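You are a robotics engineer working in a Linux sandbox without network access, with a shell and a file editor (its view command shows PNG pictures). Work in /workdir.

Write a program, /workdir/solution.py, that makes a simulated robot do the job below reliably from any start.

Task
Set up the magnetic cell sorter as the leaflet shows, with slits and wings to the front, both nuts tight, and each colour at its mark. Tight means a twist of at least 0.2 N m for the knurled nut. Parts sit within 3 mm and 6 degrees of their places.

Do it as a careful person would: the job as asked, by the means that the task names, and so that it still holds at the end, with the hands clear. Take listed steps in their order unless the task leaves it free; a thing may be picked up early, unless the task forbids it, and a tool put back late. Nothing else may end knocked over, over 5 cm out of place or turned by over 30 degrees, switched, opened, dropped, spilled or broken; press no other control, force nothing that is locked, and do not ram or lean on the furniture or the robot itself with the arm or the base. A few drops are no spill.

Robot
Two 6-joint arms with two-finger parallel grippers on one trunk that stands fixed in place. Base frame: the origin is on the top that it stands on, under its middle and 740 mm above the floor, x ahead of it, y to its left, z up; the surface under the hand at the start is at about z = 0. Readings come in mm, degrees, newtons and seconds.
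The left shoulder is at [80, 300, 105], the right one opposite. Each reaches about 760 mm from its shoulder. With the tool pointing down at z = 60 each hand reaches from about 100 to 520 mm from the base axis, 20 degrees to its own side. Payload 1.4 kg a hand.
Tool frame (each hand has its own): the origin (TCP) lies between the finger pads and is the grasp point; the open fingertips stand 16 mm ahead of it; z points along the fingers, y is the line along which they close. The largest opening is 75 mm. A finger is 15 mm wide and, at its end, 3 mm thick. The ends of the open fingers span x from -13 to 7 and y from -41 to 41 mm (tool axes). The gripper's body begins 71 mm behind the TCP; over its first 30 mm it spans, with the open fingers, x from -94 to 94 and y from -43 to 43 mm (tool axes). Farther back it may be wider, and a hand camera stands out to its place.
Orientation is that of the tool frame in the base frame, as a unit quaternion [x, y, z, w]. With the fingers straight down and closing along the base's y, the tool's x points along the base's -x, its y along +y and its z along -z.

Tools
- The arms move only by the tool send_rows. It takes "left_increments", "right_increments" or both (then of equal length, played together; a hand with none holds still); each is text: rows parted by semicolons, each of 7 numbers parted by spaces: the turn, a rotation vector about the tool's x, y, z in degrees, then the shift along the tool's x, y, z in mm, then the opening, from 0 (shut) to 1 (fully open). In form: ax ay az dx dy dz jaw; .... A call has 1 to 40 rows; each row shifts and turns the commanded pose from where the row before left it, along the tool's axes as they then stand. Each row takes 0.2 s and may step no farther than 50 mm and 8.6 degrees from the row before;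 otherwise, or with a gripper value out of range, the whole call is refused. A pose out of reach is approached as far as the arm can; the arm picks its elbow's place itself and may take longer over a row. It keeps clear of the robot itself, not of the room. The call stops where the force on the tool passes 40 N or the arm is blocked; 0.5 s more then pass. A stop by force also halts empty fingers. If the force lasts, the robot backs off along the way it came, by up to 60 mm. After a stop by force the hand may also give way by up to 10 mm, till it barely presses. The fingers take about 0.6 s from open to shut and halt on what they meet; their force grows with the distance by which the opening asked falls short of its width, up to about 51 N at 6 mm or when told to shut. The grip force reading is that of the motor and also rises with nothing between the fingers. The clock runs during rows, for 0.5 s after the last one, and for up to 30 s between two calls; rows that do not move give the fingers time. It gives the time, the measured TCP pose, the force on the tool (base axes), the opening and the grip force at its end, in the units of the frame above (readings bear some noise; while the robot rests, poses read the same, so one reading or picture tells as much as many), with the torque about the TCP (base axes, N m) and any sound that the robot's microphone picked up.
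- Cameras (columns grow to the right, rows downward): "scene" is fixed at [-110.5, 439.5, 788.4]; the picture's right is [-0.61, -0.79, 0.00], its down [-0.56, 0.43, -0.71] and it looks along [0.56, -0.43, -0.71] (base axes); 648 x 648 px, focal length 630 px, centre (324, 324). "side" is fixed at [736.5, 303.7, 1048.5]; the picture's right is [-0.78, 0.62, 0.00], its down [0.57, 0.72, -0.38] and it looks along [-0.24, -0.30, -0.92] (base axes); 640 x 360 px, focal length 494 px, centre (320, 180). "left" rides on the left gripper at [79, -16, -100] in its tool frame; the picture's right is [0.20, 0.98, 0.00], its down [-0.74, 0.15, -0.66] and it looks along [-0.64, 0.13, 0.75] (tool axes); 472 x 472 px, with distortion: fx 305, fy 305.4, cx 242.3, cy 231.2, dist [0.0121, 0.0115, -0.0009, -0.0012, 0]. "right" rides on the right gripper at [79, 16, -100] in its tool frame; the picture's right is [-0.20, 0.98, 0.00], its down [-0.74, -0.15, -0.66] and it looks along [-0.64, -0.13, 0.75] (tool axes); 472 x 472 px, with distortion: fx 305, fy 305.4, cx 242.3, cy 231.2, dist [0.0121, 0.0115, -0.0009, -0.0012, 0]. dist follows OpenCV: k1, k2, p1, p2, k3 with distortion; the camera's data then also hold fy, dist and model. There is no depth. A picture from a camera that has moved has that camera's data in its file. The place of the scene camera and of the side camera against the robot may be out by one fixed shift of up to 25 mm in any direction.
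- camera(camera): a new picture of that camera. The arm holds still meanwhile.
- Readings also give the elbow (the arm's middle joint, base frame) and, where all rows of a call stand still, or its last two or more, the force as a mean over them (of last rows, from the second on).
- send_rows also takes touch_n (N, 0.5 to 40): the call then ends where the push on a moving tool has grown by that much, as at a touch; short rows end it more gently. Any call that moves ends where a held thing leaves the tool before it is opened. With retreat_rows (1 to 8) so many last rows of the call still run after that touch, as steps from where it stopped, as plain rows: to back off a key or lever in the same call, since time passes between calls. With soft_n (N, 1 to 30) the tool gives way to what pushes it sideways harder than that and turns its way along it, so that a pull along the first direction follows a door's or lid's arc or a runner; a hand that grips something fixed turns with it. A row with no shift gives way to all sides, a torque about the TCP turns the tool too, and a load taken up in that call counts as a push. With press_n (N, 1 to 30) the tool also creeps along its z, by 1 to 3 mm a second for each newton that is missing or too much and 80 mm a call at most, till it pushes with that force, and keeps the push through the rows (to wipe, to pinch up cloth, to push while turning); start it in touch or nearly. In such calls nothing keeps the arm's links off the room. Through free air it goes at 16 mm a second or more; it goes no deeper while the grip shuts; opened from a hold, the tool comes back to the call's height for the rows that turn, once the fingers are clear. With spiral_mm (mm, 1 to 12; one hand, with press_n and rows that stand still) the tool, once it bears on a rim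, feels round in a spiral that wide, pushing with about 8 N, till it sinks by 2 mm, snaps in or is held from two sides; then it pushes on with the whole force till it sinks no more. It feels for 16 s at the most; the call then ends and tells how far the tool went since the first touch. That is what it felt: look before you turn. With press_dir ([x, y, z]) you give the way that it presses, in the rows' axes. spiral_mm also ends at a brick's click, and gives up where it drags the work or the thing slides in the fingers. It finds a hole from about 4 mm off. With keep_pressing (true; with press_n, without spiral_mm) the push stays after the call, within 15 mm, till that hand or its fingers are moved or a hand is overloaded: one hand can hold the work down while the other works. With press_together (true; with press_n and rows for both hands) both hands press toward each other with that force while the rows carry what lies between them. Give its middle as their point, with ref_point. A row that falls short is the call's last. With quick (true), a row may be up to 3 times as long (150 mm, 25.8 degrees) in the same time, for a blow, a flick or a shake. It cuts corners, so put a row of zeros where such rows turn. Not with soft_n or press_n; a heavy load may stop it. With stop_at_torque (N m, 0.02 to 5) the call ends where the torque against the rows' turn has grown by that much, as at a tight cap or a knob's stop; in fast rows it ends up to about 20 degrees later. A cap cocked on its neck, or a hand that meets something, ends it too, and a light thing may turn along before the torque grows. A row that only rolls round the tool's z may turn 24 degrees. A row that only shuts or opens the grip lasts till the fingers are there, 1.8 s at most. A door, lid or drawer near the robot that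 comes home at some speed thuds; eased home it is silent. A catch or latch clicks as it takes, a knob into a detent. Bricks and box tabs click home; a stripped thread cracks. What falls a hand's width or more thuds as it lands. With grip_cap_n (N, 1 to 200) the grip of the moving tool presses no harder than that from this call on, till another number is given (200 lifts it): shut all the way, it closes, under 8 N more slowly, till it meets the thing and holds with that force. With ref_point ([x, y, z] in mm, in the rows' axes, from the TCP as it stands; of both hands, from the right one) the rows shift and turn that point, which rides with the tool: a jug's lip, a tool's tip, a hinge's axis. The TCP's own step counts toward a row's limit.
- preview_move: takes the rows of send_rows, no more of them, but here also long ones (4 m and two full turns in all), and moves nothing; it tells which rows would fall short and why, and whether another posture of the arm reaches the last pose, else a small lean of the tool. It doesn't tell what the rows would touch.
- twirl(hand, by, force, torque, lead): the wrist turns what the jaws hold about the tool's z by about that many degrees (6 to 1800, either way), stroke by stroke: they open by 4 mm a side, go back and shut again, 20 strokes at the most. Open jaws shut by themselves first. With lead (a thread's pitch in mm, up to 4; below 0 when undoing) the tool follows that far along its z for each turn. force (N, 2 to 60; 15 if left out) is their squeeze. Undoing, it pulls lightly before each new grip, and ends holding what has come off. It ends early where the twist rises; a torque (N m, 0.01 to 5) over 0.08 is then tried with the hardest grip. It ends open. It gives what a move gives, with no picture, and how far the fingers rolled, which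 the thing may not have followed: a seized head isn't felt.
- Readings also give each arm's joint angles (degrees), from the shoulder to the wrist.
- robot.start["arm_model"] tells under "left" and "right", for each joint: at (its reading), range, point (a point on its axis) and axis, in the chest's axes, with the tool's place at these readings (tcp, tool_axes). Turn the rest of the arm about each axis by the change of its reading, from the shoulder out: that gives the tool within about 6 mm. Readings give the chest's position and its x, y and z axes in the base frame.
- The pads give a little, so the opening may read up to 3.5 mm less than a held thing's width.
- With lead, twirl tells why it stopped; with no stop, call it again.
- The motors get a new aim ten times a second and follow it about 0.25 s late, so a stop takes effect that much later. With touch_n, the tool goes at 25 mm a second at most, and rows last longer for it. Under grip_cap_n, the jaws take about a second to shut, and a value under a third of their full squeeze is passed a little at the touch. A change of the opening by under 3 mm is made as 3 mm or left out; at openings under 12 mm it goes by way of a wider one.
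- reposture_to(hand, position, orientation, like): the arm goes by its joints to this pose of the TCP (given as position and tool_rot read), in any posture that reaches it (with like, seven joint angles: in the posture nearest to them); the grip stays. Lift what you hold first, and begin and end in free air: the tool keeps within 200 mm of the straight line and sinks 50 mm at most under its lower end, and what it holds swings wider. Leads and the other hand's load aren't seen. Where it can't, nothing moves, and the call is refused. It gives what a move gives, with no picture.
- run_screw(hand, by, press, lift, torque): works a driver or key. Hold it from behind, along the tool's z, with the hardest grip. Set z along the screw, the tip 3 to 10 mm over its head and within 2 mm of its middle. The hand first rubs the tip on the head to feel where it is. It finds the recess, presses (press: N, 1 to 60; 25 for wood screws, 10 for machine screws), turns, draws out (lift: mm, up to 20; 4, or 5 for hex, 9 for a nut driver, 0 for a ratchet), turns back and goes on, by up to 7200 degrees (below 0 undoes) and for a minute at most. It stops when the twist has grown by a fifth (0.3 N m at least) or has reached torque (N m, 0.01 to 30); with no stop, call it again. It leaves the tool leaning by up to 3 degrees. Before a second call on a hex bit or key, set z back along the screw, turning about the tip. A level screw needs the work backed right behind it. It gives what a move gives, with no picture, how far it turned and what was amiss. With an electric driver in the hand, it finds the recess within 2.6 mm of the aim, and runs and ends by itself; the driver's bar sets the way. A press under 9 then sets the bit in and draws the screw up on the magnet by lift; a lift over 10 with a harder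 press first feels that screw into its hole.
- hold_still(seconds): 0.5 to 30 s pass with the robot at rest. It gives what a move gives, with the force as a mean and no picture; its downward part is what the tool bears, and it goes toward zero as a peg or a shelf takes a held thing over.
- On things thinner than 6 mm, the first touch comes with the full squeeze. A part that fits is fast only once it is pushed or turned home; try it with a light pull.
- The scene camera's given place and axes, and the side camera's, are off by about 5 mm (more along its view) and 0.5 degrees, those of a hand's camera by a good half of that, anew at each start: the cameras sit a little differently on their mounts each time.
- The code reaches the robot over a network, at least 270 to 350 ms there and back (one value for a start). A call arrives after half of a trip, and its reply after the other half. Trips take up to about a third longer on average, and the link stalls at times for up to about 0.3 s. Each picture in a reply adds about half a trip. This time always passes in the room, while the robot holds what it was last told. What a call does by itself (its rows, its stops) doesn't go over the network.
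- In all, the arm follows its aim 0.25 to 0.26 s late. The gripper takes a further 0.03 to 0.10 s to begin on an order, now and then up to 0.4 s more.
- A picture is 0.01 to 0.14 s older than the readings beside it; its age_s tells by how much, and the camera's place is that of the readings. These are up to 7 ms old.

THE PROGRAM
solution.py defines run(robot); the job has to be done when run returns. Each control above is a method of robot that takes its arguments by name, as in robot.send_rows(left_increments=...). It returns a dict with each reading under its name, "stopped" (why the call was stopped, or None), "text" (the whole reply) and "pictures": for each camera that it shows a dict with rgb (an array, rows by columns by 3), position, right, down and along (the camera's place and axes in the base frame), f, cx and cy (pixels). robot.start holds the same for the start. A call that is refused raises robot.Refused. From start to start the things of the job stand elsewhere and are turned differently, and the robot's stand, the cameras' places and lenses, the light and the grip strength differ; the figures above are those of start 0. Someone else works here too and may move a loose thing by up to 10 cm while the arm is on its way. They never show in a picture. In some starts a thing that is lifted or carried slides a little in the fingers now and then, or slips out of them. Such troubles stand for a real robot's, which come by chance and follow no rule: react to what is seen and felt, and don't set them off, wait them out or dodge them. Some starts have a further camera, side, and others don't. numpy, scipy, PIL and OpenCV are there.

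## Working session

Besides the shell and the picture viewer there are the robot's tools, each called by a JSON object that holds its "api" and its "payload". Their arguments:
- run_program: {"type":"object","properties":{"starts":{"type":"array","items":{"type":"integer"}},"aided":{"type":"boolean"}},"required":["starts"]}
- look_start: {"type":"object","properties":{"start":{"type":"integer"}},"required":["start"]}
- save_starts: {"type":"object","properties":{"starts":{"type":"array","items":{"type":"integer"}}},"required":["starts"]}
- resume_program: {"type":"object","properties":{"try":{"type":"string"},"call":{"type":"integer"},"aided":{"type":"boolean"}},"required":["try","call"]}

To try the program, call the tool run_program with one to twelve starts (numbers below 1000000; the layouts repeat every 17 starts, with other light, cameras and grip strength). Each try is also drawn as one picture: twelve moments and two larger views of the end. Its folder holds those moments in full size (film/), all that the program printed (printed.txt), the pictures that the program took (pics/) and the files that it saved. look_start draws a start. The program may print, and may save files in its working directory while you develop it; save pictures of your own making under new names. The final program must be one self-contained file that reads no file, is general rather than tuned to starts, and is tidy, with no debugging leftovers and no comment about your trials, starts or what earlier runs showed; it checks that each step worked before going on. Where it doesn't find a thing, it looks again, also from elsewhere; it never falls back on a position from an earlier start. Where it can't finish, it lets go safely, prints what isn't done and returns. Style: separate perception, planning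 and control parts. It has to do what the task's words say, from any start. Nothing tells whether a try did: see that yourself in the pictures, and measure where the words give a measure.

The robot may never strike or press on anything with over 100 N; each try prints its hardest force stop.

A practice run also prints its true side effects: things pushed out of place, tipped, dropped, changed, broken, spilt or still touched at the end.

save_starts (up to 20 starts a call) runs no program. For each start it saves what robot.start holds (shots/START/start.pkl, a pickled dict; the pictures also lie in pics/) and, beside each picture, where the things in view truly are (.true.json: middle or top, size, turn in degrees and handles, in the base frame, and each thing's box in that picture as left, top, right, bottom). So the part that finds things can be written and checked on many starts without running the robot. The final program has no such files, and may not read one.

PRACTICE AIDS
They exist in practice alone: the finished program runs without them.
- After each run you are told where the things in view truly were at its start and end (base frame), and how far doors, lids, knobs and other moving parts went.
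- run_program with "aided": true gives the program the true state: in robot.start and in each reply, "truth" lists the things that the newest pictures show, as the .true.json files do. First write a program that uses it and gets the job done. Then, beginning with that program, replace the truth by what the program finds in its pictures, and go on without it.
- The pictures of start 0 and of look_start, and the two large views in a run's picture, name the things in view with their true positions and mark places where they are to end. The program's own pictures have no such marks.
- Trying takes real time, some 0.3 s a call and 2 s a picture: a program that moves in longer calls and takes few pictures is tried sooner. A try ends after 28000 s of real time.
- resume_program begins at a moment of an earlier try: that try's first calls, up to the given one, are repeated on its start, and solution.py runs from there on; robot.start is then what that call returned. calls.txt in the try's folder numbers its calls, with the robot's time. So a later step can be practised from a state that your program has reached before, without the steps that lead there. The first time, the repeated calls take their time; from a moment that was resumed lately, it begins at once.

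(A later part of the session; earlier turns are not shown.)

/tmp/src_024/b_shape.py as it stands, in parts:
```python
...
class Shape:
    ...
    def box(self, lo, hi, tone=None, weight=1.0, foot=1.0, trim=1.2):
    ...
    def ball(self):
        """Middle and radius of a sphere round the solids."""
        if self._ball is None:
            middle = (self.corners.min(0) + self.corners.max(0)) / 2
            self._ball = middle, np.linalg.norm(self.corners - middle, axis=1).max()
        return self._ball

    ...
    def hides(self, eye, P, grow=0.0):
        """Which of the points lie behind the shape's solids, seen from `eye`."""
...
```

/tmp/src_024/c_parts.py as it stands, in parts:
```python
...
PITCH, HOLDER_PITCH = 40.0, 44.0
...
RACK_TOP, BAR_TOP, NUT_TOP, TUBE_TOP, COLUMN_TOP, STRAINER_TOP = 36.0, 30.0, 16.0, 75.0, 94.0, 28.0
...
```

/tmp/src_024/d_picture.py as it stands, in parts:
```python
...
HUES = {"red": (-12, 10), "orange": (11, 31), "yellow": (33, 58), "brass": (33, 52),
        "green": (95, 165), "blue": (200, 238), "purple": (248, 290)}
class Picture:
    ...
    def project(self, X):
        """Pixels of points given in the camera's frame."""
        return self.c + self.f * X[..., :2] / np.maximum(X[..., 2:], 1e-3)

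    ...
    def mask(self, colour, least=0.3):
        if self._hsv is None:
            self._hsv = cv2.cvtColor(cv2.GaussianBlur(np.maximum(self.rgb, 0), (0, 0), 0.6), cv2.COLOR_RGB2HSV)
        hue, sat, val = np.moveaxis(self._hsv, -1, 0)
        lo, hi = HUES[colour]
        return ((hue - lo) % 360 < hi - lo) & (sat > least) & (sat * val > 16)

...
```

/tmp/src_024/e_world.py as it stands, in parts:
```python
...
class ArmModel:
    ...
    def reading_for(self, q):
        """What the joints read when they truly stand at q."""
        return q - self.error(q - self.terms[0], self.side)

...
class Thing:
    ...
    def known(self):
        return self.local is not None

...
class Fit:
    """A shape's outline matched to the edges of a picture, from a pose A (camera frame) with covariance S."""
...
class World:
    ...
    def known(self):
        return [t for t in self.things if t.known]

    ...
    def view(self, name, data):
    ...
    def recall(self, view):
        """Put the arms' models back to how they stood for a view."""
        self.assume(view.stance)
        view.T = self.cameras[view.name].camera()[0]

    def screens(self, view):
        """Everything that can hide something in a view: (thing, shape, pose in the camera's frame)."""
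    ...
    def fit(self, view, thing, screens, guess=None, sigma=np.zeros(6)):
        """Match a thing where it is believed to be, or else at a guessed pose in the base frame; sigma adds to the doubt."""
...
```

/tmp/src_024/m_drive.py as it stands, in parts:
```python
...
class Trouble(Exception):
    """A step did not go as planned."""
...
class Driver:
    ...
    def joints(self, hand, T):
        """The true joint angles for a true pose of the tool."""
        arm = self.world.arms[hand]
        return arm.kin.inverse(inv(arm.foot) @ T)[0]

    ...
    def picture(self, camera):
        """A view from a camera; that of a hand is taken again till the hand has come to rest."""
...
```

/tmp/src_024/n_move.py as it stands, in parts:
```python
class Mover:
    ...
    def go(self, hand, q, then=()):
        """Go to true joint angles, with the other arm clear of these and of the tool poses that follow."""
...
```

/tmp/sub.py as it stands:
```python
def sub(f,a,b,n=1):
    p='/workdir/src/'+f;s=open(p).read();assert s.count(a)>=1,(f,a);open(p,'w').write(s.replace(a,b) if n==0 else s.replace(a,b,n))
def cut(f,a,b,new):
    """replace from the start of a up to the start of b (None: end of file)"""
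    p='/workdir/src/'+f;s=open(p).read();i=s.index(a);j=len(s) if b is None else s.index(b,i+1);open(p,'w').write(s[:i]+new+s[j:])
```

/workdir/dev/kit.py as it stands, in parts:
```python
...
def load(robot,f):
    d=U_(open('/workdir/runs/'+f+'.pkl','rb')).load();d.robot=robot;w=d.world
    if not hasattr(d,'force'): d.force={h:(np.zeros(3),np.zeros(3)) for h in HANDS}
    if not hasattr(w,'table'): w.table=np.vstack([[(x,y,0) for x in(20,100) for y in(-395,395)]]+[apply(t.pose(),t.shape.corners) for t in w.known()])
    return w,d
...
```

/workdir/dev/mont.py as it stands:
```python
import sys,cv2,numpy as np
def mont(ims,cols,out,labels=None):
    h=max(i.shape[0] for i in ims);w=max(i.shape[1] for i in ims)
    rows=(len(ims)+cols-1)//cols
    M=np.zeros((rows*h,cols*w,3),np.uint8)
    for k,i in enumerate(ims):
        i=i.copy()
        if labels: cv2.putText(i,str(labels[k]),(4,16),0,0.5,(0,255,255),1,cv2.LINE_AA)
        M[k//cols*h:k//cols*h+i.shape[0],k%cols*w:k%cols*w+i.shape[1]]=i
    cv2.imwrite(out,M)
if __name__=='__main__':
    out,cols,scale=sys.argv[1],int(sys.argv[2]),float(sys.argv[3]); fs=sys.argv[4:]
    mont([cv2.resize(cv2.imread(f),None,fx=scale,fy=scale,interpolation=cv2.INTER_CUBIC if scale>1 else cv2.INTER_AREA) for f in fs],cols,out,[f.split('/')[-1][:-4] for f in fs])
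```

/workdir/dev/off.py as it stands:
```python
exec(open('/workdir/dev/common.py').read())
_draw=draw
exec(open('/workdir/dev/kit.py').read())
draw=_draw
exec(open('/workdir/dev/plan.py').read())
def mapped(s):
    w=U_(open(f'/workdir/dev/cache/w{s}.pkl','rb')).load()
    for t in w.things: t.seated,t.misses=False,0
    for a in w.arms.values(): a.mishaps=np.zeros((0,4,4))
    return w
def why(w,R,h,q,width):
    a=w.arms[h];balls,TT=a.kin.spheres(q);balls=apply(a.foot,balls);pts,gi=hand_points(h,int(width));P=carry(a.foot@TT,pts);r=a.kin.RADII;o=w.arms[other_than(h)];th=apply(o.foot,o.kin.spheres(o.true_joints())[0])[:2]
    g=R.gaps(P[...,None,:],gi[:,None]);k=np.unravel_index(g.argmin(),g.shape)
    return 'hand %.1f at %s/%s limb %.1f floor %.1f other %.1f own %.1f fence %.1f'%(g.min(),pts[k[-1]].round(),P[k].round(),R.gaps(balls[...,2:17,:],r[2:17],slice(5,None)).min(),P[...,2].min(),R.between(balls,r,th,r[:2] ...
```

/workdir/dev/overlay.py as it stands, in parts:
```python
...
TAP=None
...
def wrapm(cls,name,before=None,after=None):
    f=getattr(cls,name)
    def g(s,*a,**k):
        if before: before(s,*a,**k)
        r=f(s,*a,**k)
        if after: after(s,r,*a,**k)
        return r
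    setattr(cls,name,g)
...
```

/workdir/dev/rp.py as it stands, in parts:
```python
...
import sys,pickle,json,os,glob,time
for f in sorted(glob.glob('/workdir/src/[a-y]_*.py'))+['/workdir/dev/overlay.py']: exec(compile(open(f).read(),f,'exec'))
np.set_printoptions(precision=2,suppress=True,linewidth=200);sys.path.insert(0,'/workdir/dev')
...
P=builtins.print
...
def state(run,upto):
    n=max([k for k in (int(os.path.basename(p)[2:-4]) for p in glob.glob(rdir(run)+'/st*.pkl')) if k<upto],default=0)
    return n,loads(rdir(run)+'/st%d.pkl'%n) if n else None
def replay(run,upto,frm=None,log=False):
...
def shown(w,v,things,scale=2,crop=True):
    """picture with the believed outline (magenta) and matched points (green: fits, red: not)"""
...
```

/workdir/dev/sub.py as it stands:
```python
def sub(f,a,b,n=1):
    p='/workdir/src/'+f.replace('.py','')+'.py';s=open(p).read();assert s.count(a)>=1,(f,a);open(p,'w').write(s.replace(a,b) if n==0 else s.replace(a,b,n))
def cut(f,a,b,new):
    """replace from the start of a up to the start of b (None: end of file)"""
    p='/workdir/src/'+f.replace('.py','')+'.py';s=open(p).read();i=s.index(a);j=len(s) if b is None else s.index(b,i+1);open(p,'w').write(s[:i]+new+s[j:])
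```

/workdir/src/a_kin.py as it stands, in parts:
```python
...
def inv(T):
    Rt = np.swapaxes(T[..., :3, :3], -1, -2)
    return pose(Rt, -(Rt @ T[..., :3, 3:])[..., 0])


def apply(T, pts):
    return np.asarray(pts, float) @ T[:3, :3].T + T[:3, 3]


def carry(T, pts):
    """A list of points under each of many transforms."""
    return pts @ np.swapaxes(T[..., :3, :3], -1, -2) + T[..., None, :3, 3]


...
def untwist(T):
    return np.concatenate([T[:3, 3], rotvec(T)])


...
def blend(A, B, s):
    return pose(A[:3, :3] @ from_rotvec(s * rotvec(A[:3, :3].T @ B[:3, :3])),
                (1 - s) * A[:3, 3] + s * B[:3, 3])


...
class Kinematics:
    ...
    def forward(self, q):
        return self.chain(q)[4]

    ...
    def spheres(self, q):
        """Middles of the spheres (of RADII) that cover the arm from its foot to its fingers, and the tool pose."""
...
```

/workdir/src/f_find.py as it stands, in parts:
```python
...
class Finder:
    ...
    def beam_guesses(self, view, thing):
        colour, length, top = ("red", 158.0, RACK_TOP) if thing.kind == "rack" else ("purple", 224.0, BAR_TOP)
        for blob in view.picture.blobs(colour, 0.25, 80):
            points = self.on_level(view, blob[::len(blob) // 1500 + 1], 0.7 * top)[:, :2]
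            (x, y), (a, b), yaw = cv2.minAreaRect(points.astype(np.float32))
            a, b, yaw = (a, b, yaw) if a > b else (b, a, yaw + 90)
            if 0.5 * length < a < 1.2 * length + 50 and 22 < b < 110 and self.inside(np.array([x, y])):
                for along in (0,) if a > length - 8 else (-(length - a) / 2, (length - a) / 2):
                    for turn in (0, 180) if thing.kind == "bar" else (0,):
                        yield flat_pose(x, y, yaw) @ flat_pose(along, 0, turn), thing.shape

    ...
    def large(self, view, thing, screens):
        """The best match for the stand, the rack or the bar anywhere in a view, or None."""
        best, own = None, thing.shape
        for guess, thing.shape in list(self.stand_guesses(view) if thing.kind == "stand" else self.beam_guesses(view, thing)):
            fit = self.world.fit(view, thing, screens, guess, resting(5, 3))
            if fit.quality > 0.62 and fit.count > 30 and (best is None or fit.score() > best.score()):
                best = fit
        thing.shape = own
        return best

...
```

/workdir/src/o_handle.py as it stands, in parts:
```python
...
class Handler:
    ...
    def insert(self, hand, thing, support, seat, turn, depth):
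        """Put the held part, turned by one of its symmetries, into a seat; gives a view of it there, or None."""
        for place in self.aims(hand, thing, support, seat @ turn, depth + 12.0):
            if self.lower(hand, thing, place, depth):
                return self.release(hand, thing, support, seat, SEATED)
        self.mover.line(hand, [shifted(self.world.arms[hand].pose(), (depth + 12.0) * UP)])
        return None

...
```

```bash
cd /workdir; grep -n "def shyness" -A10 src/e_world.py; sed -n '/^class Fit/,$p' src/e_world.py
```

```text
156:    def shyness(self, tools):
157-        """A cost for poses of the tool that are like those at which something has gone wrong."""
158-        apart = (tools[..., None, :3, :] - self.mishaps[:, :3]) / (0.4, 0.4, 0.4, 30.0)
159-        return 6.0 * np.exp(-np.square(apart).sum((-1, -2))).sum(-1)
160-
161-    def root(self):
162-        """Where the arm's upright axis stands on the table."""
163-        return planar(apply(self.foot, self.kin.root))
164-
165-    def frame(self):
166-        """The tool's true pose, and how it moves (in the base frame) with each error."""
class Fit:
    """A shape's outline matched to the edges of a picture, from a pose A (camera frame) with covariance S."""

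    NOISE, NUISANCE = 0.45, np.array([0.15, 0.15, 0.2, 0.35])

    def __init__(self, picture, shape, A, S, shown):
        self.picture, self.shape, self.A, self.shown = picture, shape, A, shown
        self.S = S + np.diag([1e-4] * 6)
        self.start, self.weight = A, np.zeros(0)
        self.quality = self.count = self.share = self.surprise = 0.0
        if self.choose_points():
            doubt = self.doubt(self.S)
            if doubt > 1.3:
                doubt = self.search()
            for reach in [r for r in (9.0, 6.0, 4.0) if r < 3.5 * doubt] + [3.0, 2.0, 2.0]:
                if reach > 2.0 and not self.choose_points():
                    break
                self.refine(reach)

    def choose_points(self):
        points = self.shape.outline(inv(self.A)[:3, 3])
        self.points = points[self.shown(self.A, points[:, :3])]
        self.share = len(self.points) / max(len(points), 1)
        if len(self.points) < 8:
            self.quality = self.count = 0.0
            return False
        self.linearise()
        return True

    def linearise(self):
        R, P = self.A[:3, :3], self.points
        X = apply(self.A, P[:, :3])
        self.uv, self.n = self.picture.normals(X, P[:, 3:6] @ R.T, P[:, 6:9] @ R.T)
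        self.J = self.slopes(X, P[:, :3], self.n)
        self.weight = P[:, 12] * np.clip(Shape.STEP * self.picture.f[0] / X[:, 2] / 3.0, 0.3, 1.3)

    def slopes(self, X, P, n):
        """Pixels moved along n for each small motion of the shape."""
        nf = n * self.picture.f
        g = np.column_stack([nf / X[:, 2:], -(nf * X[:, :2]).sum(1) / X[:, 2] ** 2]) @ self.A[:3, :3]
        return np.hstack([g, np.radians(np.cross(P, g))])

    def doubt(self, S):
        return float(np.sqrt(np.percentile(((self.J @ S) * self.J).sum(1), 85)))

    def search(self):
        """Slide the outline over the picture to where it agrees best; gives the doubt that is left, in pixels."""
        middle = np.tile(self.points[:, :3].mean(0), (2, 1))
        J = self.slopes(apply(self.A, middle), middle, np.eye(2))
        spread = J @ self.S @ J.T + 0.5 * np.eye(2)
        radius = min(3.2 * np.sqrt(np.linalg.eigvalsh(spread)[1]), 40.0)
        steps = np.arange(-16, 17) * max(1.0, radius / 16)
        shifts = np.stack(np.meshgrid(steps, steps), -1).reshape(-1, 2)
        far = ((shifts @ np.linalg.inv(spread)) * shifts).sum(1)
        shifts, far = shifts[far < 11], far[far < 11]
        some = slice(None, None, len(self.uv) // 110 + 1)
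        score = self.weight[some] @ self.picture.agreement(self.uv[some], self.n[some], self.points[some, 9:12], shifts)
        gain = self.S @ J.T @ np.linalg.inv(spread)
        self.A = self.A @ twist(gain @ shifts[(score / self.weight[some].sum() - 0.004 * far).argmax()])
        return self.doubt(self.S - gain @ J @ self.S)

    def refine(self, reach):
        self.linearise()
        offset, clear, lighter = self.picture.edges(self.uv, self.n, self.points[:, 9:12], reach)
        J = np.column_stack([self.J, self.n, np.ones(len(offset)), lighter])
        prior = np.zeros((10, 10))
        prior[:6, :6], prior[6:, 6:] = np.linalg.inv(self.S), np.diag(self.NUISANCE ** -2)
        away = np.concatenate([untwist(inv(self.start) @ self.A), np.zeros(4)])
        x = np.zeros(10)
        for scale in (0.6, 0.35, 0.25):
            w = self.weight * clear / (1 + ((offset - J @ x) / (scale * reach)) ** 2) ** 1.5 / self.NOISE ** 2
            H, g = J.T @ (J * w[:, None]), J.T @ (w * offset)
            x = np.linalg.solve(H + prior, g - prior @ away)
        self.A = self.A @ twist(x[:6])
        self.residual, self.used = offset - J @ x, w
        self.count = self.weight @ (clear * (np.abs(self.residual) < 1.0))
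        self.quality = self.count / self.weight.sum()
        self.surprise = float((away + x)[:6] @ prior[:6, :6] @ (away + x)[:6])
        spare = H[:6, 6:] @ np.linalg.inv((H + prior)[6:, 6:])
        self.H = H[:6, :6] - spare @ H[6:, :6]
        self.g = g[:6] - spare @ g[6:] - self.H @ x[:6]

    def verdict(self, small):
        """True where the shape is there, False where it should show but does not, else None."""
        if self.quality > 0.55 and self.count > (7 if small else 25) and self.surprise < 22:
            return True
        if self.share > 0.5 and self.weight.sum() > (9 if small else 40) and (self.quality < 0.4 or self.surprise >= 22):
            return False
        return None

    def score(self):
        """Matched outline less unmatched outline."""
        return self.count * (2 - 1 / self.quality) if self.quality else -np.inf

    def likelihood(self):
        """Information and gradient about the fitted pose, allowing for flaws in the shape."""
        middle, radius = self.shape.ball()
        flaws = np.diag(np.square([0.12] * 3 + [min(0.4, 12.0 / radius)] * 3))
        depth = (middle - inv(self.A)[:3, 3]) * min(0.02, 0.5 / radius)
        flaws[:3, :3] += np.outer(depth, depth)
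        soften = np.linalg.inv(np.eye(6) + self.H @ flaws)
        H = soften @ self.H
        return (H + H.T) / 2, soften @ self.g


class View:
    """A picture, and how the arms stood when it was taken."""

    def __init__(self, picture, stance):
        self.picture, self.name, self.stance, self.T = picture, picture.name, stance, picture.stated
        self.verdict, self.screens = {}, []


class World:
    """The estimate of the arms, the cameras and the things on the table."""

    NUDGE, SWAY = resting(3.0, 2.0), (5.0, 5.0, 5.0, 0.8, 0.8, 2.0)

    def __init__(self, start):
        self.belief = belief = Belief()
        pictures = {name: Picture(name, data) for name, data in start["pictures"].items()}
        self.arms = {hand: ArmModel(belief, hand, read_pose(start, hand), pictures[hand].stated) for hand in HANDS}
        self.cameras = {name: self.arms.get(name) or FixedCamera(belief, p.stated) for name, p in pictures.items()}
        self.greys = {}
        self.stand, self.rack = Thing(belief, "stand", stand_shape()), Thing(belief, "rack", rack_shape())
        self.bar = Thing(belief, "bar", bar_shape())
        self.nuts = [Thing(belief, "nut", nut_shape()) for _ in range(2)]
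        self.tubes = [Thing(belief, "tube", tube_shape(c), c) for c in COLOURS]
        self.columns = [Thing(belief, "column", column_shape()) for _ in range(4)]
        self.strainers = [Thing(belief, "strainer", strainer_shape(c), c) for c in COLOURS]
        self.tube_holder = Thing(belief, "tube holder", holder_shape(-18.7, 18.7, 29.1))
        self.column_holder = Thing(belief, "column holder", holder_shape(-14.6, 21.3, 49.2))
        self.spare_holder = Thing(belief, "spare holder", holder_shape(-19.0, 19.0, 16.0, True))
        self.leaflet = Thing(belief, "leaflet", leaflet_shape())
        self.things = [self.stand, self.bar, self.rack, self.column_holder, self.tube_holder, self.spare_holder,
                       *self.tubes, *self.strainers, *self.nuts, *self.columns, self.leaflet]
        self.ground = np.zeros((0, 3))
        self.table = np.array([(x, y, 0.0) for x in (40, 80) for y in (-280, 280)])
        for arm in self.arms.values():
            self.claim(arm.kin.spheres(arm.q)[0], 58.0)
            self.claim([arm.kin.root], 115.0)

    def claim(self, points, margin):
        """Count the room round these points as part of the work place."""
        ring = margin * axis_rot(2, np.arange(0, 360, 30))[:, :, 0]
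        ground = np.vstack([self.ground, (np.asarray(points)[:, None] + ring).reshape(-1, 3)])
        self.ground = ground[ConvexHull(ground[:, :2]).vertices]

    def inland(self, points):
        """How far points lie inside what is known to be table."""
        edge = ConvexHull(self.table[:, :2]).equations
        return -(points[..., :2] @ edge[:, :2].T + edge[:, 2]).max(-1)

    def known(self):
        return [t for t in self.things if t.known]

    def held_by(self, hand):
        return next((t for t in self.things if t.parent is self.arms[hand]), None)

    def view(self, name, data):
        picture = Picture(name, data)
        if name in self.arms:
            arm = self.arms[name]
            arm.moved(arm.kin.inverse(picture.stated @ inv(arm.stated_mount))[0], arm.side)
        view = View(picture, self.stance())
        view.T = self.cameras[name].camera()[0]
        grey = picture.table_colour(view.T)
        if grey is not None:
            self.greys[name] = grey
        picture.balance(self.greys.get(name, np.full(3, Picture.GREY)))
        return view

    def stance(self):
        return {hand: (arm.q, arm.side, arm.width, arm.load) for hand, arm in self.arms.items()}

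    def assume(self, stance):
        for hand, (q, side, width, load) in stance.items():
            arm = self.arms[hand]
            arm.moved(q, side)
            arm.width, arm.load = width, load

    @contextmanager
    def meanwhile(self):
        """For work on earlier views; afterwards the arms' models stand as the arms do."""
        stance = self.stance()
        yield
        self.assume(stance)

    def recall(self, view):
        """Put the arms' models back to how they stood for a view."""
        self.assume(view.stance)
        view.T = self.cameras[view.name].camera()[0]

    def screens(self, view):
        """Everything that can hide something in a view: (thing, shape, pose in the camera's frame)."""
        back = inv(view.T)
        found = [(t, t.shape, back @ t.pose()) for t in self.known()]
        for hand, arm in self.arms.items():
            found.append((arm, gripper_shape(round(arm.width)), back @ arm.pose()))
            if hand != view.name:
                found.append((arm, limb_shape(arm.kin, arm.true_joints()), back @ arm.foot))
        return [(owner, shape, inv(A), apply(A, shape.ball()[0]), shape.ball()[1]) for owner, shape, A in found]

    @staticmethod
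    def clear(picture, screens, X, but=None):
        """Which points (camera frame) lie in the picture with nothing in front of them."""
        ok = picture.sees(X)
        rays, depth = unit(X), np.linalg.norm(X, axis=1)
        for owner, shape, back, middle, radius in screens:
            along = rays @ middle
            near = ok & (middle @ middle - along ** 2 < (radius + 3) ** 2) & (along - radius < depth)
            if owner is not but and near.any():
                ok[near] = ~shape.hides(back[:3, 3], apply(back, X[near]), 1.0)
        return ok

    def shown(self, view, thing, screens):
        return lambda A, P: (self.clear(view.picture, screens, apply(A, P), thing)
                             & ~thing.shape.hides(inv(A)[:3, 3], P, -0.4))

    def fit(self, view, thing, screens, guess=None, sigma=np.zeros(6)):
        """Match a thing where it is believed to be, or else at a guessed pose in the base frame; sigma adds to the doubt."""
        camera = self.cameras[view.name].camera
        A, J = relative(camera, thing.frame if guess is None else lambda: (guess, self.belief.zeros()))
        S = 2.0 * J @ self.belief.P @ J.T
        if guess is not None:
            S[:2] = S[:, :2] = 0
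        turn = adjoint(pose((view.T @ A)[:3, :3].T))
        return Fit(view.picture, thing.shape, A, S + turn @ np.diag(np.square(sigma, dtype=float)) @ turn.T,
                   self.shown(view, thing, screens))

    def verdict(self, view, thing, fit):
        """As the fit's own verdict, but a match with a like thing that is known to be there does not count."""
        middle = apply(view.T @ fit.A, thing.shape.ball()[0])
        if any(t is not thing and t.name == thing.name and np.linalg.norm(t.middle() - middle) < 12.0 for t in self.known()):
            return False
        return fit.verdict(thing.small)

    def follow(self, view, thing, screens):
        """Match a thing where it is believed to be, or a little off that where it shows clearly that it or the hand is."""
        fit = self.fit(view, thing, screens)
        if view.name in HANDS and thing.parent is None and fit.share > 0.3 and (fit.quality < 0.7 or fit.surprise > 14.0):
            for sigma in (self.NUDGE,) if thing.small else (self.NUDGE, self.SWAY):
                wide = self.fit(view, thing, screens, sigma=sigma)
                if self.verdict(view, thing, wide) and wide.quality > max(0.7, fit.quality + (0.15 if fit.surprise < 14.0 else -0.05)):
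                    thing.loosen(self.NUDGE)
                    if sigma is self.SWAY:
                        self.arms[view.name].doubt()
                    return wide
        return fit

    def plausible(self, view, thing, fit):
        """Whether a match that was found without the belief's help agrees with it."""
        A, J = relative(self.cameras[view.name].camera, thing.frame)
        H, y = fit.likelihood()[0], untwist(inv(fit.A) @ A)
        return y @ np.linalg.solve(np.eye(6) + 2.0 * H @ J @ self.belief.P @ J.T, H @ y) < 25

    def accept(self, view, thing, fit):
        camera = self.cameras[view.name].camera

        def measure():
            A, J = relative(camera, thing.frame)
            return untwist(inv(fit.A) @ A), J

        self.belief.update(measure, *fit.likelihood())
        view.T = camera()[0]

    def sight_fingers(self, view):
        """The open fingers tell how the hand's camera sits on its mount."""
        arm = self.arms.get(view.name)
        if arm is not None and arm.width > 74:
            A, J = relative(arm.camera, arm.frame)
            fit = Fit(view.picture, gripper_shape(75), A, 2.0 * J @ self.belief.P @ J.T,
                      lambda A, P: view.picture.sees(apply(A, P)))
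            if fit.quality > 0.6:
                self.accept(view, arm, fit)

    def observe(self, view, things):
        """Take in what a view shows of these things; gives for each True (seen), False (not there) or None."""
        self.recall(view)
        verdict, screens = {}, None
        for thing in things:
            if thing.known:
                screens = screens or self.screens(view)
                fit = self.follow(view, thing, screens)
                verdict[thing] = self.verdict(view, thing, fit)
                if verdict[thing]:
                    before = view.T
                    self.accept(view, thing, fit)
                    screens = screens if np.abs(untwist(inv(before) @ view.T)).max() < 0.3 else None
        return verdict
```

```bash
cd /workdir; cat > /tmp/a.py <<'E'
exec(open('/workdir/dev/rp.py').read())
D=pickle.load(open('runs/025_start0/prev.pkl','rb'))
D=[d for d in D if 'row 2' not in d[2]]
kin=state('024_start17',40)[1].world.arms['left'].kin;Rr=kin.RADII
Q=np.array([d[0] for d in D]);lab=np.array([0 if 'every' in d[2] else 1 if "robot's body" in d[2] else 2 for d in D]);G=np.array([d[1] for d in D])
Q=np.vstack([Q,[82.0,25.6,96.7,28.5,61.3,-39.7]]);lab=np.append(lab,1);G=np.vstack([G,[9,30,100]])
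B,T=kin.spheres(Q)
def boxd(X,c,h): d=np.abs(X-c)-h;return np.linalg.norm(np.maximum(d,0),axis=-1)+np.minimum(d.max(-1),0)
use=(lab<2)&(G[:,2]>8)&(np.abs(T[:,1,3])>100);P(use.sum(),(lab[use]==1).sum())
res=[]
for z in (15,0,-20,-40,-60,-80):
 for x in (-40,-20,0,20):
  X=apply(T,(x,0,z)) if 0 else carry(T,np.array([[x,0,z]],float))[:,0]
  for cx in (40,60,80):
   for hx in (0,20,38):
    for hy in (0,50,80,102):
     for hz in (6,40,70):
        d=np.minimum(*[boxd(X,(cx,y,0),(hx,hy,hz)) for y in (-300,300)])
        for th in range(20,190,4):
            res.append((int(((d<th)!=(lab==1))[use].sum()),int(((d>=th)&(lab==1))[use].sum()),x,z,cx,hx,hy,hz,th))
res.sort();P(res[:8])
E
OMP_NUM_THREADS=1 python3 /tmp/a.py
```

```text
232 27
[(15, 13, -20, -60, 40, 38, 80, 70, 76), (16, 11, -40, -40, 40, 0, 0, 6, 168), (16, 11, -20, -80, 40, 38, 102, 70, 76), (16, 13, -20, -60, 40, 38, 50, 70, 100), (17, 6, -20, -40, 40, 38, 80, 40, 88), (17, 6, -20, -40, 60, 20, 80, 40, 88), (17, 7, -20, -40, 40, 20, 50, 40, 116), (17, 7, -20, -40, 60, 0, 50, 40, 116)]
```

```bash
cd /workdir; python3 - <<'E'
import sys;sys.path.insert(0,'dev')
from sub import sub,cut
cut('m_drive','    def send(self, hand, aims','        for first in range(0, len(rows), 40):','''    def rows(self, hand, aims):
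        """The rows that take the commanded pose through these ones."""
        rows, before = [], self.aim[hand]
        for aim in aims:
            step = untwist(inv(before) @ aim)
            parts = int(max(np.linalg.norm(step[:3]) / 49.0, np.linalg.norm(step[3:]) / 8.5)) + 1
            for k in range(parts):
                to = blend(before, aim, 1.0 / (parts - k))
                step, before = untwist(inv(before) @ to), to
                rows.append(" ".join("%.3f" % v for v in (*step[3:], *step[:3], min(self.opening[hand] / 75.0, 1.0))))
        return rows

    def allows(self, hand, poses):
        """Whether the robot's guard against meeting itself lets the hand go on through these true poses."""
        arm = self.world.arms[hand]
        rows = self.rows(hand, [arm.kin.forward(arm.reading_for(self.joints(hand, T))) for T in poses])
        return "would meet" not in self.robot.preview_move(**{hand + "_increments": ";".join(rows[:40])})["text"]

    def send(self, hand, aims, path=(), **options):
        """Send commanded poses as rows; gives None, or why the call ended early."""
        rows = self.rows(hand, aims)
''')
sub('m_drive','        self.aim[hand] = before\n','        self.aim[hand] = aims[-1]\n')
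sub('m_drive','''        aims += aims[-1:] * (4 if''','''        if self.lost[hand]:     # at the edge of what the robot allows, it refuses short steps again
            aims = aims[min(3, len(aims) - 1):]
        aims += aims[-1:] * (4 if''')
sub('n_move','''        self.go(hand, self.drive.joints(hand, poses[0]), poses[1:])
''','''        self.go(hand, self.drive.joints(hand, poses[0]), poses[1:])
        if poses[1][0, 3] < self.NEAR_BODY and not self.drive.allows(hand, poses[1:]):
            raise Trouble("the robot's own body is in the way")
''')
sub('n_move','''    def __init__(self, drive):
        self.drive, self.world, self.busy''','''    NEAR_BODY = 230.0

    def __init__(self, drive):
        self.drive, self.world, self.busy''')
sub('g_room','np.repeat([6.0, 20.0], [2, 20])','np.repeat([12.0, 20.0], [2, 20])')
E
cat dev/dry.py | head -70; cat dev/dryall.sh
```

```text
"""kinematic dry run of the job logic on mapped layouts: python dev/dry.py 0 1 2"""
exec(open('/workdir/dev/off.py').read())
class FakeRobot:
    class Refused(Exception): pass
class FakeDriver(Driver):
    def __init__(s,w):
        s.world,s.robot=w,FakeRobot();s.lost={h:False for h in HANDS};s.opening={h:75. for h in HANDS};s.force={};s.sag={h:np.zeros(6) for h in HANDS}
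        s.reply={h+'_torque':(0,0,.6) for h in HANDS};s.aim={h:np.eye(4) for h in HANDS};s.time=0;s.minroom=99
    def follow(s,h,corners,pace=42,**k):
        a=s.world.arms[h];C=np.vstack([a.true_joints(),corners]);s.time+=1.2+.2*np.linalg.norm(np.diff(a.kin.forward(C)[:,:3,3],axis=0),axis=1).sum()/pace
        r=a.kin.room(C[1:]).min()
        if r<0: print('   !! room %.1f'%r)
        a.q=a.reading_for(C[-1]);a.q=a.q+C[-1]-a.true_joints()
        if not s.world.held_by(h) and s.opening[h]>0: a.width=s.opening[h]
    def learn_sag(s,h): pass
    def settle(s,*a,**k): s.time+=3;return True
    def relax(s,h): s.time+=1
    def jaws(s,h,o,f=None): s.opening[h]=o;s.world.arms[h].width=o;s.time+=2;return o
def fake_look(s,cam):
    v=type('V',(),{})();v.verdict={t:True for t in s.world.things};v.T=s.world.cameras[cam].camera()[0];s.drive.time+=.5;return v
def fake_shut(s,h,width,force): s.drive.opening[h]=0;s.world.arms[h].width=width
def fake_locate(s,t,near=None,guesses=()): n=len(next(s.tour(t.middle())));return True
_swing=Tightener.swing
def fake_swing(s,h,place,grip,a,b,pace=42):
    _swing(s,h,place,grip,a,b,pace);n=s.handler.touched
    if n.parent is s.world.stand and b<a: n.local=shifted(n.local,-UP*(a-b)/360*1.25)
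_tight=Tightener.tighten
def fake_tighten(s,n,seat):
    b=best_stroke(s.world,n);print('   stroke',b[0],b[2]-b[3],'tilt %.0f'%np.degrees(np.arccos(-b[1][2,2])));_tight(s,n,seat)
_pick=Handler.pick
def fake_pick(s,h,t,g):
    T=t.pose()@g;print('   ',h,t.middle()[:2].round(),'tilt %.0f'%np.degrees(np.arccos(np.clip(-T[2,2],-1,1))));_pick(s,h,t,g)
Scout.look,Handler.shut,Scout.locate,Tightener.swing,Tightener.tighten,Handler.pick=fake_look,fake_shut,fake_locate,fake_swing,fake_tighten,fake_pick
_lower=Handler.lower
def fake_lower(s,h,t,p,d):
    _lower(s,h,t,p,d);s.mover.line(h,[p@inv(t.local)]);return True
Handler.lower=fake_lower
_travel=Mover.travel
def fake_travel(s,h,q):
    ok=_travel(s,h,q)
    if not ok:
        w=s.world;R=Room(w);a=w.arms[h];wd=max(a.width,s.drive.opening[h]);c=s.cargo(h)
        print('   no way',h,a.true_joints().round(),q.round(),'other',w.arms[other_than(h)].q.round(),'gaps %.1f %.1f'%(R.clearance(h,a.true_joints(),wd,c),R.clearance(h,q,wd,c)),'\n     from',why(w,R,h,a.true_joints(),wd),'\n     to',why(w,R,h,q,wd))
        cv2.imwrite('/tmp/noway.png',plan_img(w))
    return ok
Mover.travel=fake_travel
def dry(s,w=None):
    w=w or mapped(s)
    for t in w.things: t.origin=None
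    for a in w.arms.values(): a.width=75.
    job=Job.__new__(Job);W,D=World,Driver
    globals().update(World=lambda st:w,Driver=type('D',(),dict(__new__=lambda c,r,w:FakeDriver(w),SLOW=12.,CREEP=4.,FAST=42.)))
    job.__init__(type('R',(),dict(start=None,Refused=FakeRobot.Refused))());globals().update(World=W,Driver=D)
    job.surveyed=True;job.setbacks=(Trouble,)
    ims=[plan_img(w)];t0=time.time();_f=job.fetch
    def fetch(slot):
        if len(ims)==1: ims.append(plan_img(w))
        _f(slot)
    job.fetch=fetch;globals()['JOB']=job;job.work();job.finish();print('== layout',s,'robot time %.0f'%job.drive.time,'cpu %.0f'%(time.time()-t0));return ims
if __name__=='__main__':
    for s in sys.argv[1:]:
        ims=dry(int(s));cv2.imwrite(f'/tmp/dry{s}.png',np.hstack(ims))
#!/bin/bash
# dry-run layouts on two cores; short report
cd /workdir; export OMP_NUM_THREADS=1
printf "%s\n" "$@" | xargs -P 2 -I{} sh -c 'timeout 280 python -u dev/dry.py {} > /tmp/dry{}.txt 2>&1'
for s in "$@"; do echo "--- $s"; grep -v "^    [lr]\|^Taking\|^Tightening" /tmp/dry$s.txt | uniq -c | sed 's/^ *1 //' | head -30; done
```

```bash
cd /workdir; sed -i 's/    def learn_sag(s,h): pass/    def learn_sag(s,h): pass\n    def allows(s,h,p): return True/' dev/dry.py; sed -n '/^def rack_shape/,/^def nut_shape/p' src/c_parts.py; grep -n "def mask" -A14 src/d_picture.py;  grep -n "def sample" -A8 src/d_picture.py; grep -n "def hides" -A16 src/b_shape.py; dev/lg.sh 024_start23 33 74 150 | head -40
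```

```text
def rack_shape():
    s = Shape()
    s.box((-78.1, -18.6, 0), (78.1, 18.6, RACK_TOP), "red", trim=3)
    for i in range(4):
        s.ring(slot_x(i), 0, RACK_TOP, 6.4, "dark")
    return s


def bar_shape():
    s = Shape()
    s.box((-111.2, -17.3, 0), (111.2, 17.3, BAR_TOP), "purple")
    for x in (-POST_X, POST_X):
        s.ring(x, BAR_HOLE_Y, BAR_TOP, 4.3, "dark")
    for i in range(4):
        s.patch((slot_x(i) - 4.5, BAR_SLOT_Y - 4.5), (slot_x(i) + 4.5, BAR_SLOT_Y + 4.5), BAR_TOP, "dark", sides="xXY")
    return s


def nut_shape():
64:    def mask(self, colour, least=0.3):
65-        if self._hsv is None:
66-            self._hsv = cv2.cvtColor(cv2.GaussianBlur(np.maximum(self.rgb, 0), (0, 0), 0.6), cv2.COLOR_RGB2HSV)
67-        hue, sat, val = np.moveaxis(self._hsv, -1, 0)
68-        lo, hi = HUES[colour]
69-        return ((hue - lo) % 360 < hi - lo) & (sat > least) & (sat * val > 16)
70-
71-    def blobs(self, colour, least=0.3, area=6):
72-        """Pixel lists of the connected patches of a colour."""
73-        n, labels, stats, _ = cv2.connectedComponentsWithStats(self.mask(colour, least).astype(np.uint8))
74-        found = []
75-        for k in np.flatnonzero(stats[1:, 4] >= area) + 1:
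76-            x, y, w, h = stats[k, :4]
77-            found.append(np.argwhere(labels[y:y + h, x:x + w] == k)[:, ::-1] + (x, y))
78-        return found
42:    def sample(self, uv, image=None):
43-        """Colours at an array (rows, columns, 2) of pixels."""
44-        uv = np.asarray(uv, np.float32)
45-        return cv2.remap(self.rgb if image is None else image, uv[..., 0], uv[..., 1], cv2.INTER_LINEAR,
46-                         borderMode=cv2.BORDER_REPLICATE)
47-
48-    def table_colour(self, T):
49-        """The colour of the bare table top, or None where too little of it shows."""
50-        grid = np.mgrid[60:800:8, -280:260:8, 0:1].reshape(3, -1).T
139:    def hides(self, eye, P, grow=0.0):
140-        """Which of the points lie behind the shape's solids, seen from `eye`."""
141-        d = P - eye
142-        d = np.where(np.abs(d) < 1e-9, 1e-9, d)
143-        hidden = np.zeros(len(P), bool)
144-        for planes in self.hulls:
145-            rate = d @ planes[:, :3].T
146-            t = (grow - planes[:, 3] - planes[:, :3] @ eye) / np.where(np.abs(rate) < 1e-9, 1e-9, rate)
147-            hidden |= np.where(rate <= -1e-9, t, 0).max(1) < np.where(rate > -1e-9, t, 1).min(1).clip(max=1)
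148-        a = d[:, 0] ** 2 + d[:, 1] ** 2
149-        for x, y, z0, z1, r in self.drums:
150-            b = (d[:, 0] * (x - eye[0]) + d[:, 1] * (y - eye[1])) / a
151-            q = b * b - ((x - eye[0]) ** 2 + (y - eye[1]) ** 2 - (r + grow) ** 2) / a
152-            half = np.sqrt(np.maximum(q, 0))
153-            t0, t1 = (z0 - grow - eye[2]) / d[:, 2], (z1 + grow - eye[2]) / d[:, 2]
154-            near, far = np.maximum(b - half, np.minimum(t0, t1)), np.minimum(b + half, np.maximum(t0, t1))
155-            hidden |= (q > 0) & (near < far) & (near < 1) & (far > 0)
[34 98s]   look right seen 5 missed [] | bar True err(2 4 0) yaw 0 stand None err(3 3 -0) yaw 0
[38 104s]   unsettled (1.1 0.7 0.8 0.5 0.4 0.4)
[39 106s]   shut 35.9
[41 110s]  lay bar (380 -320) yaw 180
[41 110s]   no way right (32 60 43 36 114 18) (-5 -21 151 4 86 -3)
[41 110s]   no way right (32 60 43 36 114 18) (-5 -21 151 4 86 -3)
[41 110s] >> Trouble: there is no free way.
[42 123s] >> Putting the bar back.
[42 123s]  lay bar (644 -10) yaw -179
[44 126s]   look right seen 1 missed [] | bar True err(3 3 2) yaw 0 stand None err(3 3 -0) yaw 0 (-3.5 0.4 29.3)
[48 131s]   unsettled (-2.3 0.5 2.7 -0.0 0.4 0.3)
[53 138s]   look right seen 5 missed [] | bar True err(2 3 0) yaw 0 stand None err(4 3 -0) yaw 0
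[53 138s] >> Setting the bar aside.
[53 138s]  grasp left bar (646 -10 15) tilt 40 grip (69 0 20) q (36 57 49 40 113 31)
[56 153s]   look left seen 5 missed [] | bar True err(3 4 0) yaw 0 stand None err(4 3 -0) yaw 0
[61 161s]   shut 35.9
[63 164s]  lay bar (290 -230) yaw 120
[65 171s]   look left seen 2 missed [] | bar None err(7 4 -2) yaw 1 stand None err(3 3 -0) yaw 0 (-41.7 -0.0 59.8)
[69 177s]   unsettled (0.6 -0.9 4.1 -0.4 0.1 -0.1)
[74 183s]   look left seen 4 missed [] | bar True err(2 5 0) yaw 0 stand True err(4 3 -0) yaw 0
[74 183s] >> Drawing the nut nearer.
[74 183s]  rake right nut tip tilt 70 (765 -89) 0 -> (705 -91) 0
```

```bash
cd /workdir; grep -n "rack" runs/024_start23/log.txt | sed -n 2,40p | cut -c1-175
```

```text
64:[145 328s] >> Laying the rack down for another grip.
65:[145 328s]  grasp left rack (593 162 18) tilt 35 grip (23 0 28) q (7 52 54 59 58 -61)
66:[148 343s]   look left seen 5 missed [] | rack True err(4 4 -0) yaw -180 stand True err(5 3 0) yaw -0
69:[155 355s]  lay rack (350 100) yaw 100
70:[157 358s]   look left seen 12 missed [] | rack True err(4 2 -0) yaw -179 stand True err(5 2 0) yaw -0 (-0.4 -0.4 38.6)
71:[163 367s]   look left seen 14 missed [] | rack True err(4 4 0) yaw -180 stand True err(5 2 0) yaw -0
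72:[163 367s] >> Taking the rack.
73:[163 367s]  grasp right rack (351 101 18) tilt 15 grip (-21 0 29) q (53 49 57 64 78 -46)
74:[166 378s]   look right seen 7 missed [] | rack True err(4 2 -0) yaw -180 stand None err(5 2 0) yaw -0
79:[179 397s]   look scene seen 19 missed [] | rack None  stand True err(4 2 0) yaw -0
80:[180 397s]   look side seen 20 missed [] | rack None  stand True err(5 2 0) yaw -0
81:[183 402s]   look right seen 11 missed [] | rack None  stand True err(4 2 0) yaw -0
82:[185 407s]   look right seen 8 missed [] | rack None  stand True err(4 2 0) yaw -0
83:[185 407s]  locate rack True (344 32 -0) yaw 89 up 1.00 err(-3 0 -0) yaw 180
84:[185 407s] >> Laying the rack down for another grip.
85:[185 407s]  grasp left rack (344 32 18) tilt 25 grip (55 0 29) q (34 12 113 41 69 -55)
86:[189 420s]   look left seen 12 missed [] | rack True err(4 4 -0) yaw 180 stand True err(4 2 0) yaw -0
88:[193 428s]  lay rack (350 70) yaw 100
89:[195 430s]   look left seen 11 missed [] | rack True err(4 3 -1) yaw 180 stand True err(4 2 0) yaw -0 (-38.7 0.2 47.9)
91:[204 442s]   look left seen 14 missed [] | rack True err(4 4 -0) yaw 180 stand True err(4 2 0) yaw -0
92:[204 442s] >> Taking the rack.
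93:[204 442s]  grasp right rack (350 71 18) tilt 35 grip (37 0 28) q (50 38 80 38 63 -43)
94:[207 451s]   look right seen 6 missed ['rack'] | rack False err(18 49 -0) yaw -179 stand None err(4 2 0) yaw -0
95:[207 451s] >> Trouble: the rack is not where it was expected.
96:[210 455s]   look scene seen 17 missed ['rack', 'nut'] | rack False err(18 49 -0) yaw -179 stand True err(4 2 0) yaw -0
97:[211 455s]   look side seen 17 missed [] | rack None err(18 49 -0) yaw -179 stand True err(4 2 0) yaw -0
98:[213 458s]   look right seen 9 missed [] | rack True err(-1 40 -0) yaw -180 stand None err(4 2 0) yaw -0
99:[216 468s]   look left seen 15 missed [] | rack True err(-2 44 -0) yaw -180 stand True err(4 2 0) yaw -0
100:[216 468s]  locate rack True (330 66 -0) yaw 99 up 1.00 err(-2 44 -0) yaw -180
101:[216 468s] >> Laying the rack down for another grip.
102:[216 468s]  grasp left rack (330 66 18) tilt 20 grip (68 -0 36) q (32 3 121 43 74 -47)
103:[218 473s]   look left seen 13 missed [] | rack True err(-2 45 -0) yaw 180 stand True err(4 2 0) yaw -0
105:[225 483s]   look scene seen 17 missed [] | rack True err(-2 44 -0) yaw -180 stand True err(4 2 0) yaw -0
106:[226 483s]   look side seen 16 missed [] | rack True err(-2 44 -0) yaw -180 stand True err(4 2 0) yaw -0
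107:[228 487s]   look left seen 16 missed [] | rack True err(-2 44 -0) yaw -180 stand True err(4 2 0) yaw -0
108:[230 492s]   look left seen 9 missed [] | rack True err(-2 44 -0) yaw -180 stand True err(4 2 0) yaw -0
109:[230 492s]  locate rack True (330 66 -0) yaw 99 up 1.00 err(-2 44 -0) yaw -180
110:[230 492s] >> Laying the rack down for another grip.
111:[230 492s]  grasp right rack (330 66 18) tilt 44 grip (-69 -0 35) q (37 19 110 28 51 -54)
```

```bash
cd /workdir; python3 - <<'E'
import sys;sys.path.insert(0,'dev')
from sub import sub,cut
sub('e_world','''    def verdict(self, view, thing, fit):
        """As the fit's own verdict, but a match with a like thing that is known to be there does not count."""
        middle = apply(view.T @ fit.A, thing.shape.ball()[0])
        if any(t is not thing and t.name == thing.name and np.linalg.norm(t.middle() - middle) < 12.0 for t in self.known()):
            return False
        return fit.verdict(thing.small)
''','''    def verdict(self, view, thing, fit):
        """As the fit's own verdict, but a match with a like thing that is known to be there does not count."""
        middle = apply(view.T @ fit.A, thing.shape.ball()[0])
        if any(t is not thing and t.name == thing.name and np.linalg.norm(t.middle() - middle) < 12.0 for t in self.known()):
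            return False
        verdict = fit.verdict(thing.small)
        return False if verdict and thing.kind in BEAMS and fit.ends_elsewhere(BEAMS[thing.kind]) else verdict
''')
sub('e_world','''    def score(self):
        """Matched outline''','''    def ends_elsewhere(self, colour):
        """Whether a beam's colour stops short of an end or goes on past it; its holes also match one hole along."""
        (x, y, z), eye = self.shape.corners.max(0), inv(self.A)[:3, 3]
        for end, past in product((-1, 1), (False, True)):
            P = np.array([(end * (x + along), side * (y - 6.0), z) for along in ((11, 16, 21) if past else (-6, -11, -16)) for side in (-1, 1)])
            P = P[self.shown(self.A, P) & ~(past & self.shape.hides(eye, 2 * P - eye, 4.0))]
            if len(P) > 2:
                column, row = self.picture.project(apply(self.A, P)).round().astype(int).T
                if (self.picture.mask(colour, 0.2)[row, column] == past).all():
                    return True
        return False

    def score(self):
        """Matched outline''')
sub('f_find','''        colour, length, top = ("red", 158.0, RACK_TOP) if thing.kind == "rack" else ("purple", 224.0, BAR_TOP)
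''','''        colour, (length, _, top) = BEAMS[thing.kind], np.ptp(thing.shape.corners, axis=0) + (2, 0, 0)
''')
sub('f_find','''            if fit.quality > 0.62 and fit.count > 30 and (best is None or fit.score() > best.score()):
                best = fit''','''            if fit.quality > 0.62 and fit.count > 30 and (best is None or fit.score() > best.score()):
                best = best if thing.kind in BEAMS and fit.ends_elsewhere(BEAMS[thing.kind]) else fit''')
sub('c_parts','''    s.box((-78.1, -18.6, 0), (78.1, 18.6, RACK_TOP), "red", trim=3)''','''    s.box((-78.1, -18.6, 0), (78.1, 18.6, RACK_TOP), BEAMS["rack"], trim=3)''')
sub('c_parts','''(111.2, 17.3, BAR_TOP), "purple")''','''(111.2, 17.3, BAR_TOP), BEAMS["bar"])''')
E
sed -n 1,24p src/c_parts.py; grep -n "def sees" -A6 src/d_picture.py; sed -i "s#glob.glob('/workdir/src/\[a-y\]_\*.py')#glob.glob(os.environ.get('SRC','/workdir/src')+'/[a-y]_*.py')#" dev/rp.py; head -3 dev/rp.py | tail -1; ls /tmp/src_024 | head -3
```

```text
# ------------------------------------------------------ the sorter's parts
# Each part's frame has its origin in the middle of its underside, z up and the front toward -y.

COLOURS = ("green", "orange", "blue", "yellow")
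PITCH, HOLDER_PITCH = 40.0, 44.0
HOLDER_FLOOR = {"tube": 4.0, "column": 5.0}
BASE_TOP, FRAME_TOP, SEAT_Y = 12.0, 18.4, -2.5
BAR_HOLE_Y, BAR_SLOT_Y = 10.0, -3.0
POST_X, POST_Y, POST_SHOULDER, POST_TOP = 98.0, 10.4, 112.0, 154.0
RACK_TOP, BAR_TOP, NUT_TOP, TUBE_TOP, COLUMN_TOP, STRAINER_TOP = 36.0, 30.0, 16.0, 75.0, 94.0, 28.0
COLUMN_NECK, STRAINER_NECK, TUBE_SEAT, NUT_START = 45.0, 11.3, 5.5, 148.7
COLUMN_FACET = 36.0         # a column's barrel has ten flats; one pair faces its front and back


def slot_x(index, pitch=PITCH):
    return (index - 1.5) * pitch


def holder_slot(kind, index):
    """Where a tube or a column stands in its holder."""
    return pose(p=(slot_x(index, HOLDER_PITCH), 0, HOLDER_FLOOR[kind]))

38:    def sees(self, X, border=5):
39-        uv = self.project(X)
40-        return (X[..., 2] > 20) & (uv >= border).all(-1) & (uv <= self.size - 1 - border).all(-1)
41-
42-    def sample(self, uv, image=None):
43-        """Colours at an array (rows, columns, 2) of pixels."""
44-        uv = np.asarray(uv, np.float32)
for f in sorted(glob.glob(os.environ.get('SRC','/workdir/src')+'/[a-y]_*.py'))+['/workdir/dev/overlay.py']: exec(compile(open(f).read(),f,'exec'))
a_kin.py
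b_shape.py
c_parts.py
```

```bash
cd /workdir; python3 - <<'E'
import sys;sys.path.insert(0,'dev')
from sub import sub,cut
sub('c_parts','PITCH, HOLDER_PITCH =','BEAMS = {"rack": "red", "bar": "purple"}\nPITCH, HOLDER_PITCH =')
E
cat > /tmp/b.py <<'E'
import os,re,textwrap;os.environ['SRC']='/tmp/src_024'
exec(open('/workdir/dev/rp.py').read())
s=open('/workdir/src/e_world.py').read();exec(textwrap.dedent(s[s.index('    def ends_elsewhere'):s.index('    def score(self)')]));Fit.ends_elsewhere=ends_elsewhere
BEAMS = {"rack": "red", "bar": "purple"};C=Counter();hits=[]
def aft(w,r,view,t,fit):
    if r and t.kind in BEAMS:
        e=fit.ends_elsewhere(BEAMS[t.kind]);C[t.kind,e]+=1
        if e: hits.append((TAP.n,view.name,t.kind))
wrapm(World,'verdict',after=aft)
run,a,b=sys.argv[1],int(sys.argv[2]),int(sys.argv[3])
replay(run,b,a);P(run,dict(C),sorted(set(hits))[:30])
E
export OMP_NUM_THREADS=1; (timeout 500 python3 /tmp/b.py 024_start23 0 240; timeout 300 python3 /tmp/b.py 024_start30 230 520) > /tmp/b1.txt 2>&1 & (timeout 550 python3 /tmp/b.py 024_start28 0 520 ) > /tmp/b2.txt 2>&1; wait; cat /tmp/b1.txt /tmp/b2.txt
```

```text
[41] Trouble: there is no free way.
[42] Putting the bar back.
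diverged at 76 camera send_rows
024_start23 {('bar', False): 35, ('rack', False): 31} []
024_start30 {('bar', False): 37, ('rack', False): 17} []
diverged at 41 send_rows camera
024_start28 {('rack', False): 25, ('bar', False): 28} []
```

```bash
cd /workdir; export OMP_NUM_THREADS=1; (for a in "204 240" "216 232"; do timeout 200 python3 /tmp/b.py 024_start23 $a; done; timeout 200 python3 /tmp/b.py 024_start33 500 900) > /tmp/b1.txt 2>&1 & (for r in 20 22 25; do timeout 150 python3 /tmp/b.py 024_start$r 400 800; done ) > /tmp/b2.txt 2>&1; wait; cat /tmp/b1.txt /tmp/b2.txt | grep -v Trouble
```

```text
024_start23 {('bar', False): 7, ('rack', True): 26} [(213, 'right', 'rack'), (216, 'left', 'rack'), (216, 'right', 'rack'), (216, 'scene', 'rack'), (218, 'left', 'rack'), (225, 'scene', 'rack'), (226, 'side', 'rack'), (228, 'left', 'rack'), (230, 'left', 'rack'), (230, 'scene', 'rack'), (230, 'side', 'rack'), (233, 'right', 'rack'), (239, 'right', 'rack')]
024_start23 {('bar', False): 4, ('rack', True): 15} [(218, 'left', 'rack'), (225, 'scene', 'rack'), (226, 'side', 'rack'), (228, 'left', 'rack'), (230, 'left', 'rack'), (230, 'scene', 'rack'), (230, 'side', 'rack')]
024_start33 {('bar', False): 49, ('rack', False): 6} []
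024_start20 {('bar', False): 42, ('bar', True): 1, ('rack', False): 20} [(451, 'right', 'bar')]
[464] Putting the green tube back.
024_start22 {('bar', False): 40, ('rack', False): 19, ('bar', True): 15} [(676, 'left', 'bar'), (683, 'left', 'bar'), (691, 'left', 'bar'), (700, 'left', 'bar'), (707, 'left', 'bar'), (714, 'left', 'bar'), (721, 'left', 'bar'), (728, 'left', 'bar'), (736, 'left', 'bar'), (743, 'left', 'bar'), (750, 'left', 'bar'), (759, 'left', 'bar'), (766, 'left', 'bar'), (774, 'left', 'bar'), (789, 'left', 'bar')]
024_start25 {('bar', False): 25, ('rack', False): 18, ('bar', True): 15} [(462, 'left', 'bar'), (479, 'left', 'bar'), (489, 'left', 'bar'), (496, 'left', 'bar'), (504, 'left', 'bar'), (512, 'left', 'bar'), (521, 'left', 'bar'), (529, 'left', 'bar'), (537, 'left', 'bar'), (545, 'left', 'bar'), (552, 'left', 'bar'), (559, 'left', 'bar'), (575, 'left', 'bar'), (589, 'left', 'bar'), (607, 'left', 'bar')]
```

```bash
cd /workdir; cat >> /tmp/b.py <<'E'
if len(sys.argv)>4:
    n=int(sys.argv[4]);v=VIEWS[n];w=JOB.world;w.recall(v);f=w.fit(v,w.bar,w.screens(v));im=v.picture.rgb.clip(0,255).astype(np.uint8)[...,::-1].copy();m=v.picture.mask('purple',.2)
    (x,y,z)=f.shape.corners.max(0)
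    for end,past in product((-1,1),(0,1)):
        Q=np.array([(end * (x + along), side * (y - 6.0), z) for along in ((11, 16, 21) if past else (-6, -11, -16)) for side in (-1, 1)]);Q=Q[f.shown(f.A,Q)]
        for p in v.picture.project(apply(f.A,Q)): cv2.circle(im,tuple(p.round().astype(int).tolist()),3,(0,255,0) if past else (0,0,255),1);P(end,past,v.picture._hsv[int(p[1]),int(p[0])])
    cv2.imwrite('/tmp/o.png',np.hstack([im,np.dstack([m*255]*3).astype(np.uint8)]));P(HUES)
E
OMP_NUM_THREADS=1 python3 /tmp/b.py 024_start25 455 480 479
```

```text
024_start25 {('bar', False): 4, ('bar', True): 2} [(462, 'left', 'bar'), (479, 'left', 'bar')]
-1 0 [280.23   0.19  64.66]
-1 0 [279.07   0.21  63.41]
-1 0 [278.45   0.24  61.33]
-1 1 [16.77  0.04 93.27]
-1 1 [43.68  0.13 92.8 ]
-1 1 [219.55   0.05  41.66]
-1 1 [42.55  0.12 95.76]
-1 1 [235.16   0.07  42.91]
-1 1 [46.02  0.13 95.81]
{'red': (-12, 10), 'orange': (11, 31), 'yellow': (33, 58), 'brass': (33, 52), 'green': (95, 165), 'blue': (200, 238), 'purple': (248, 290)}
```

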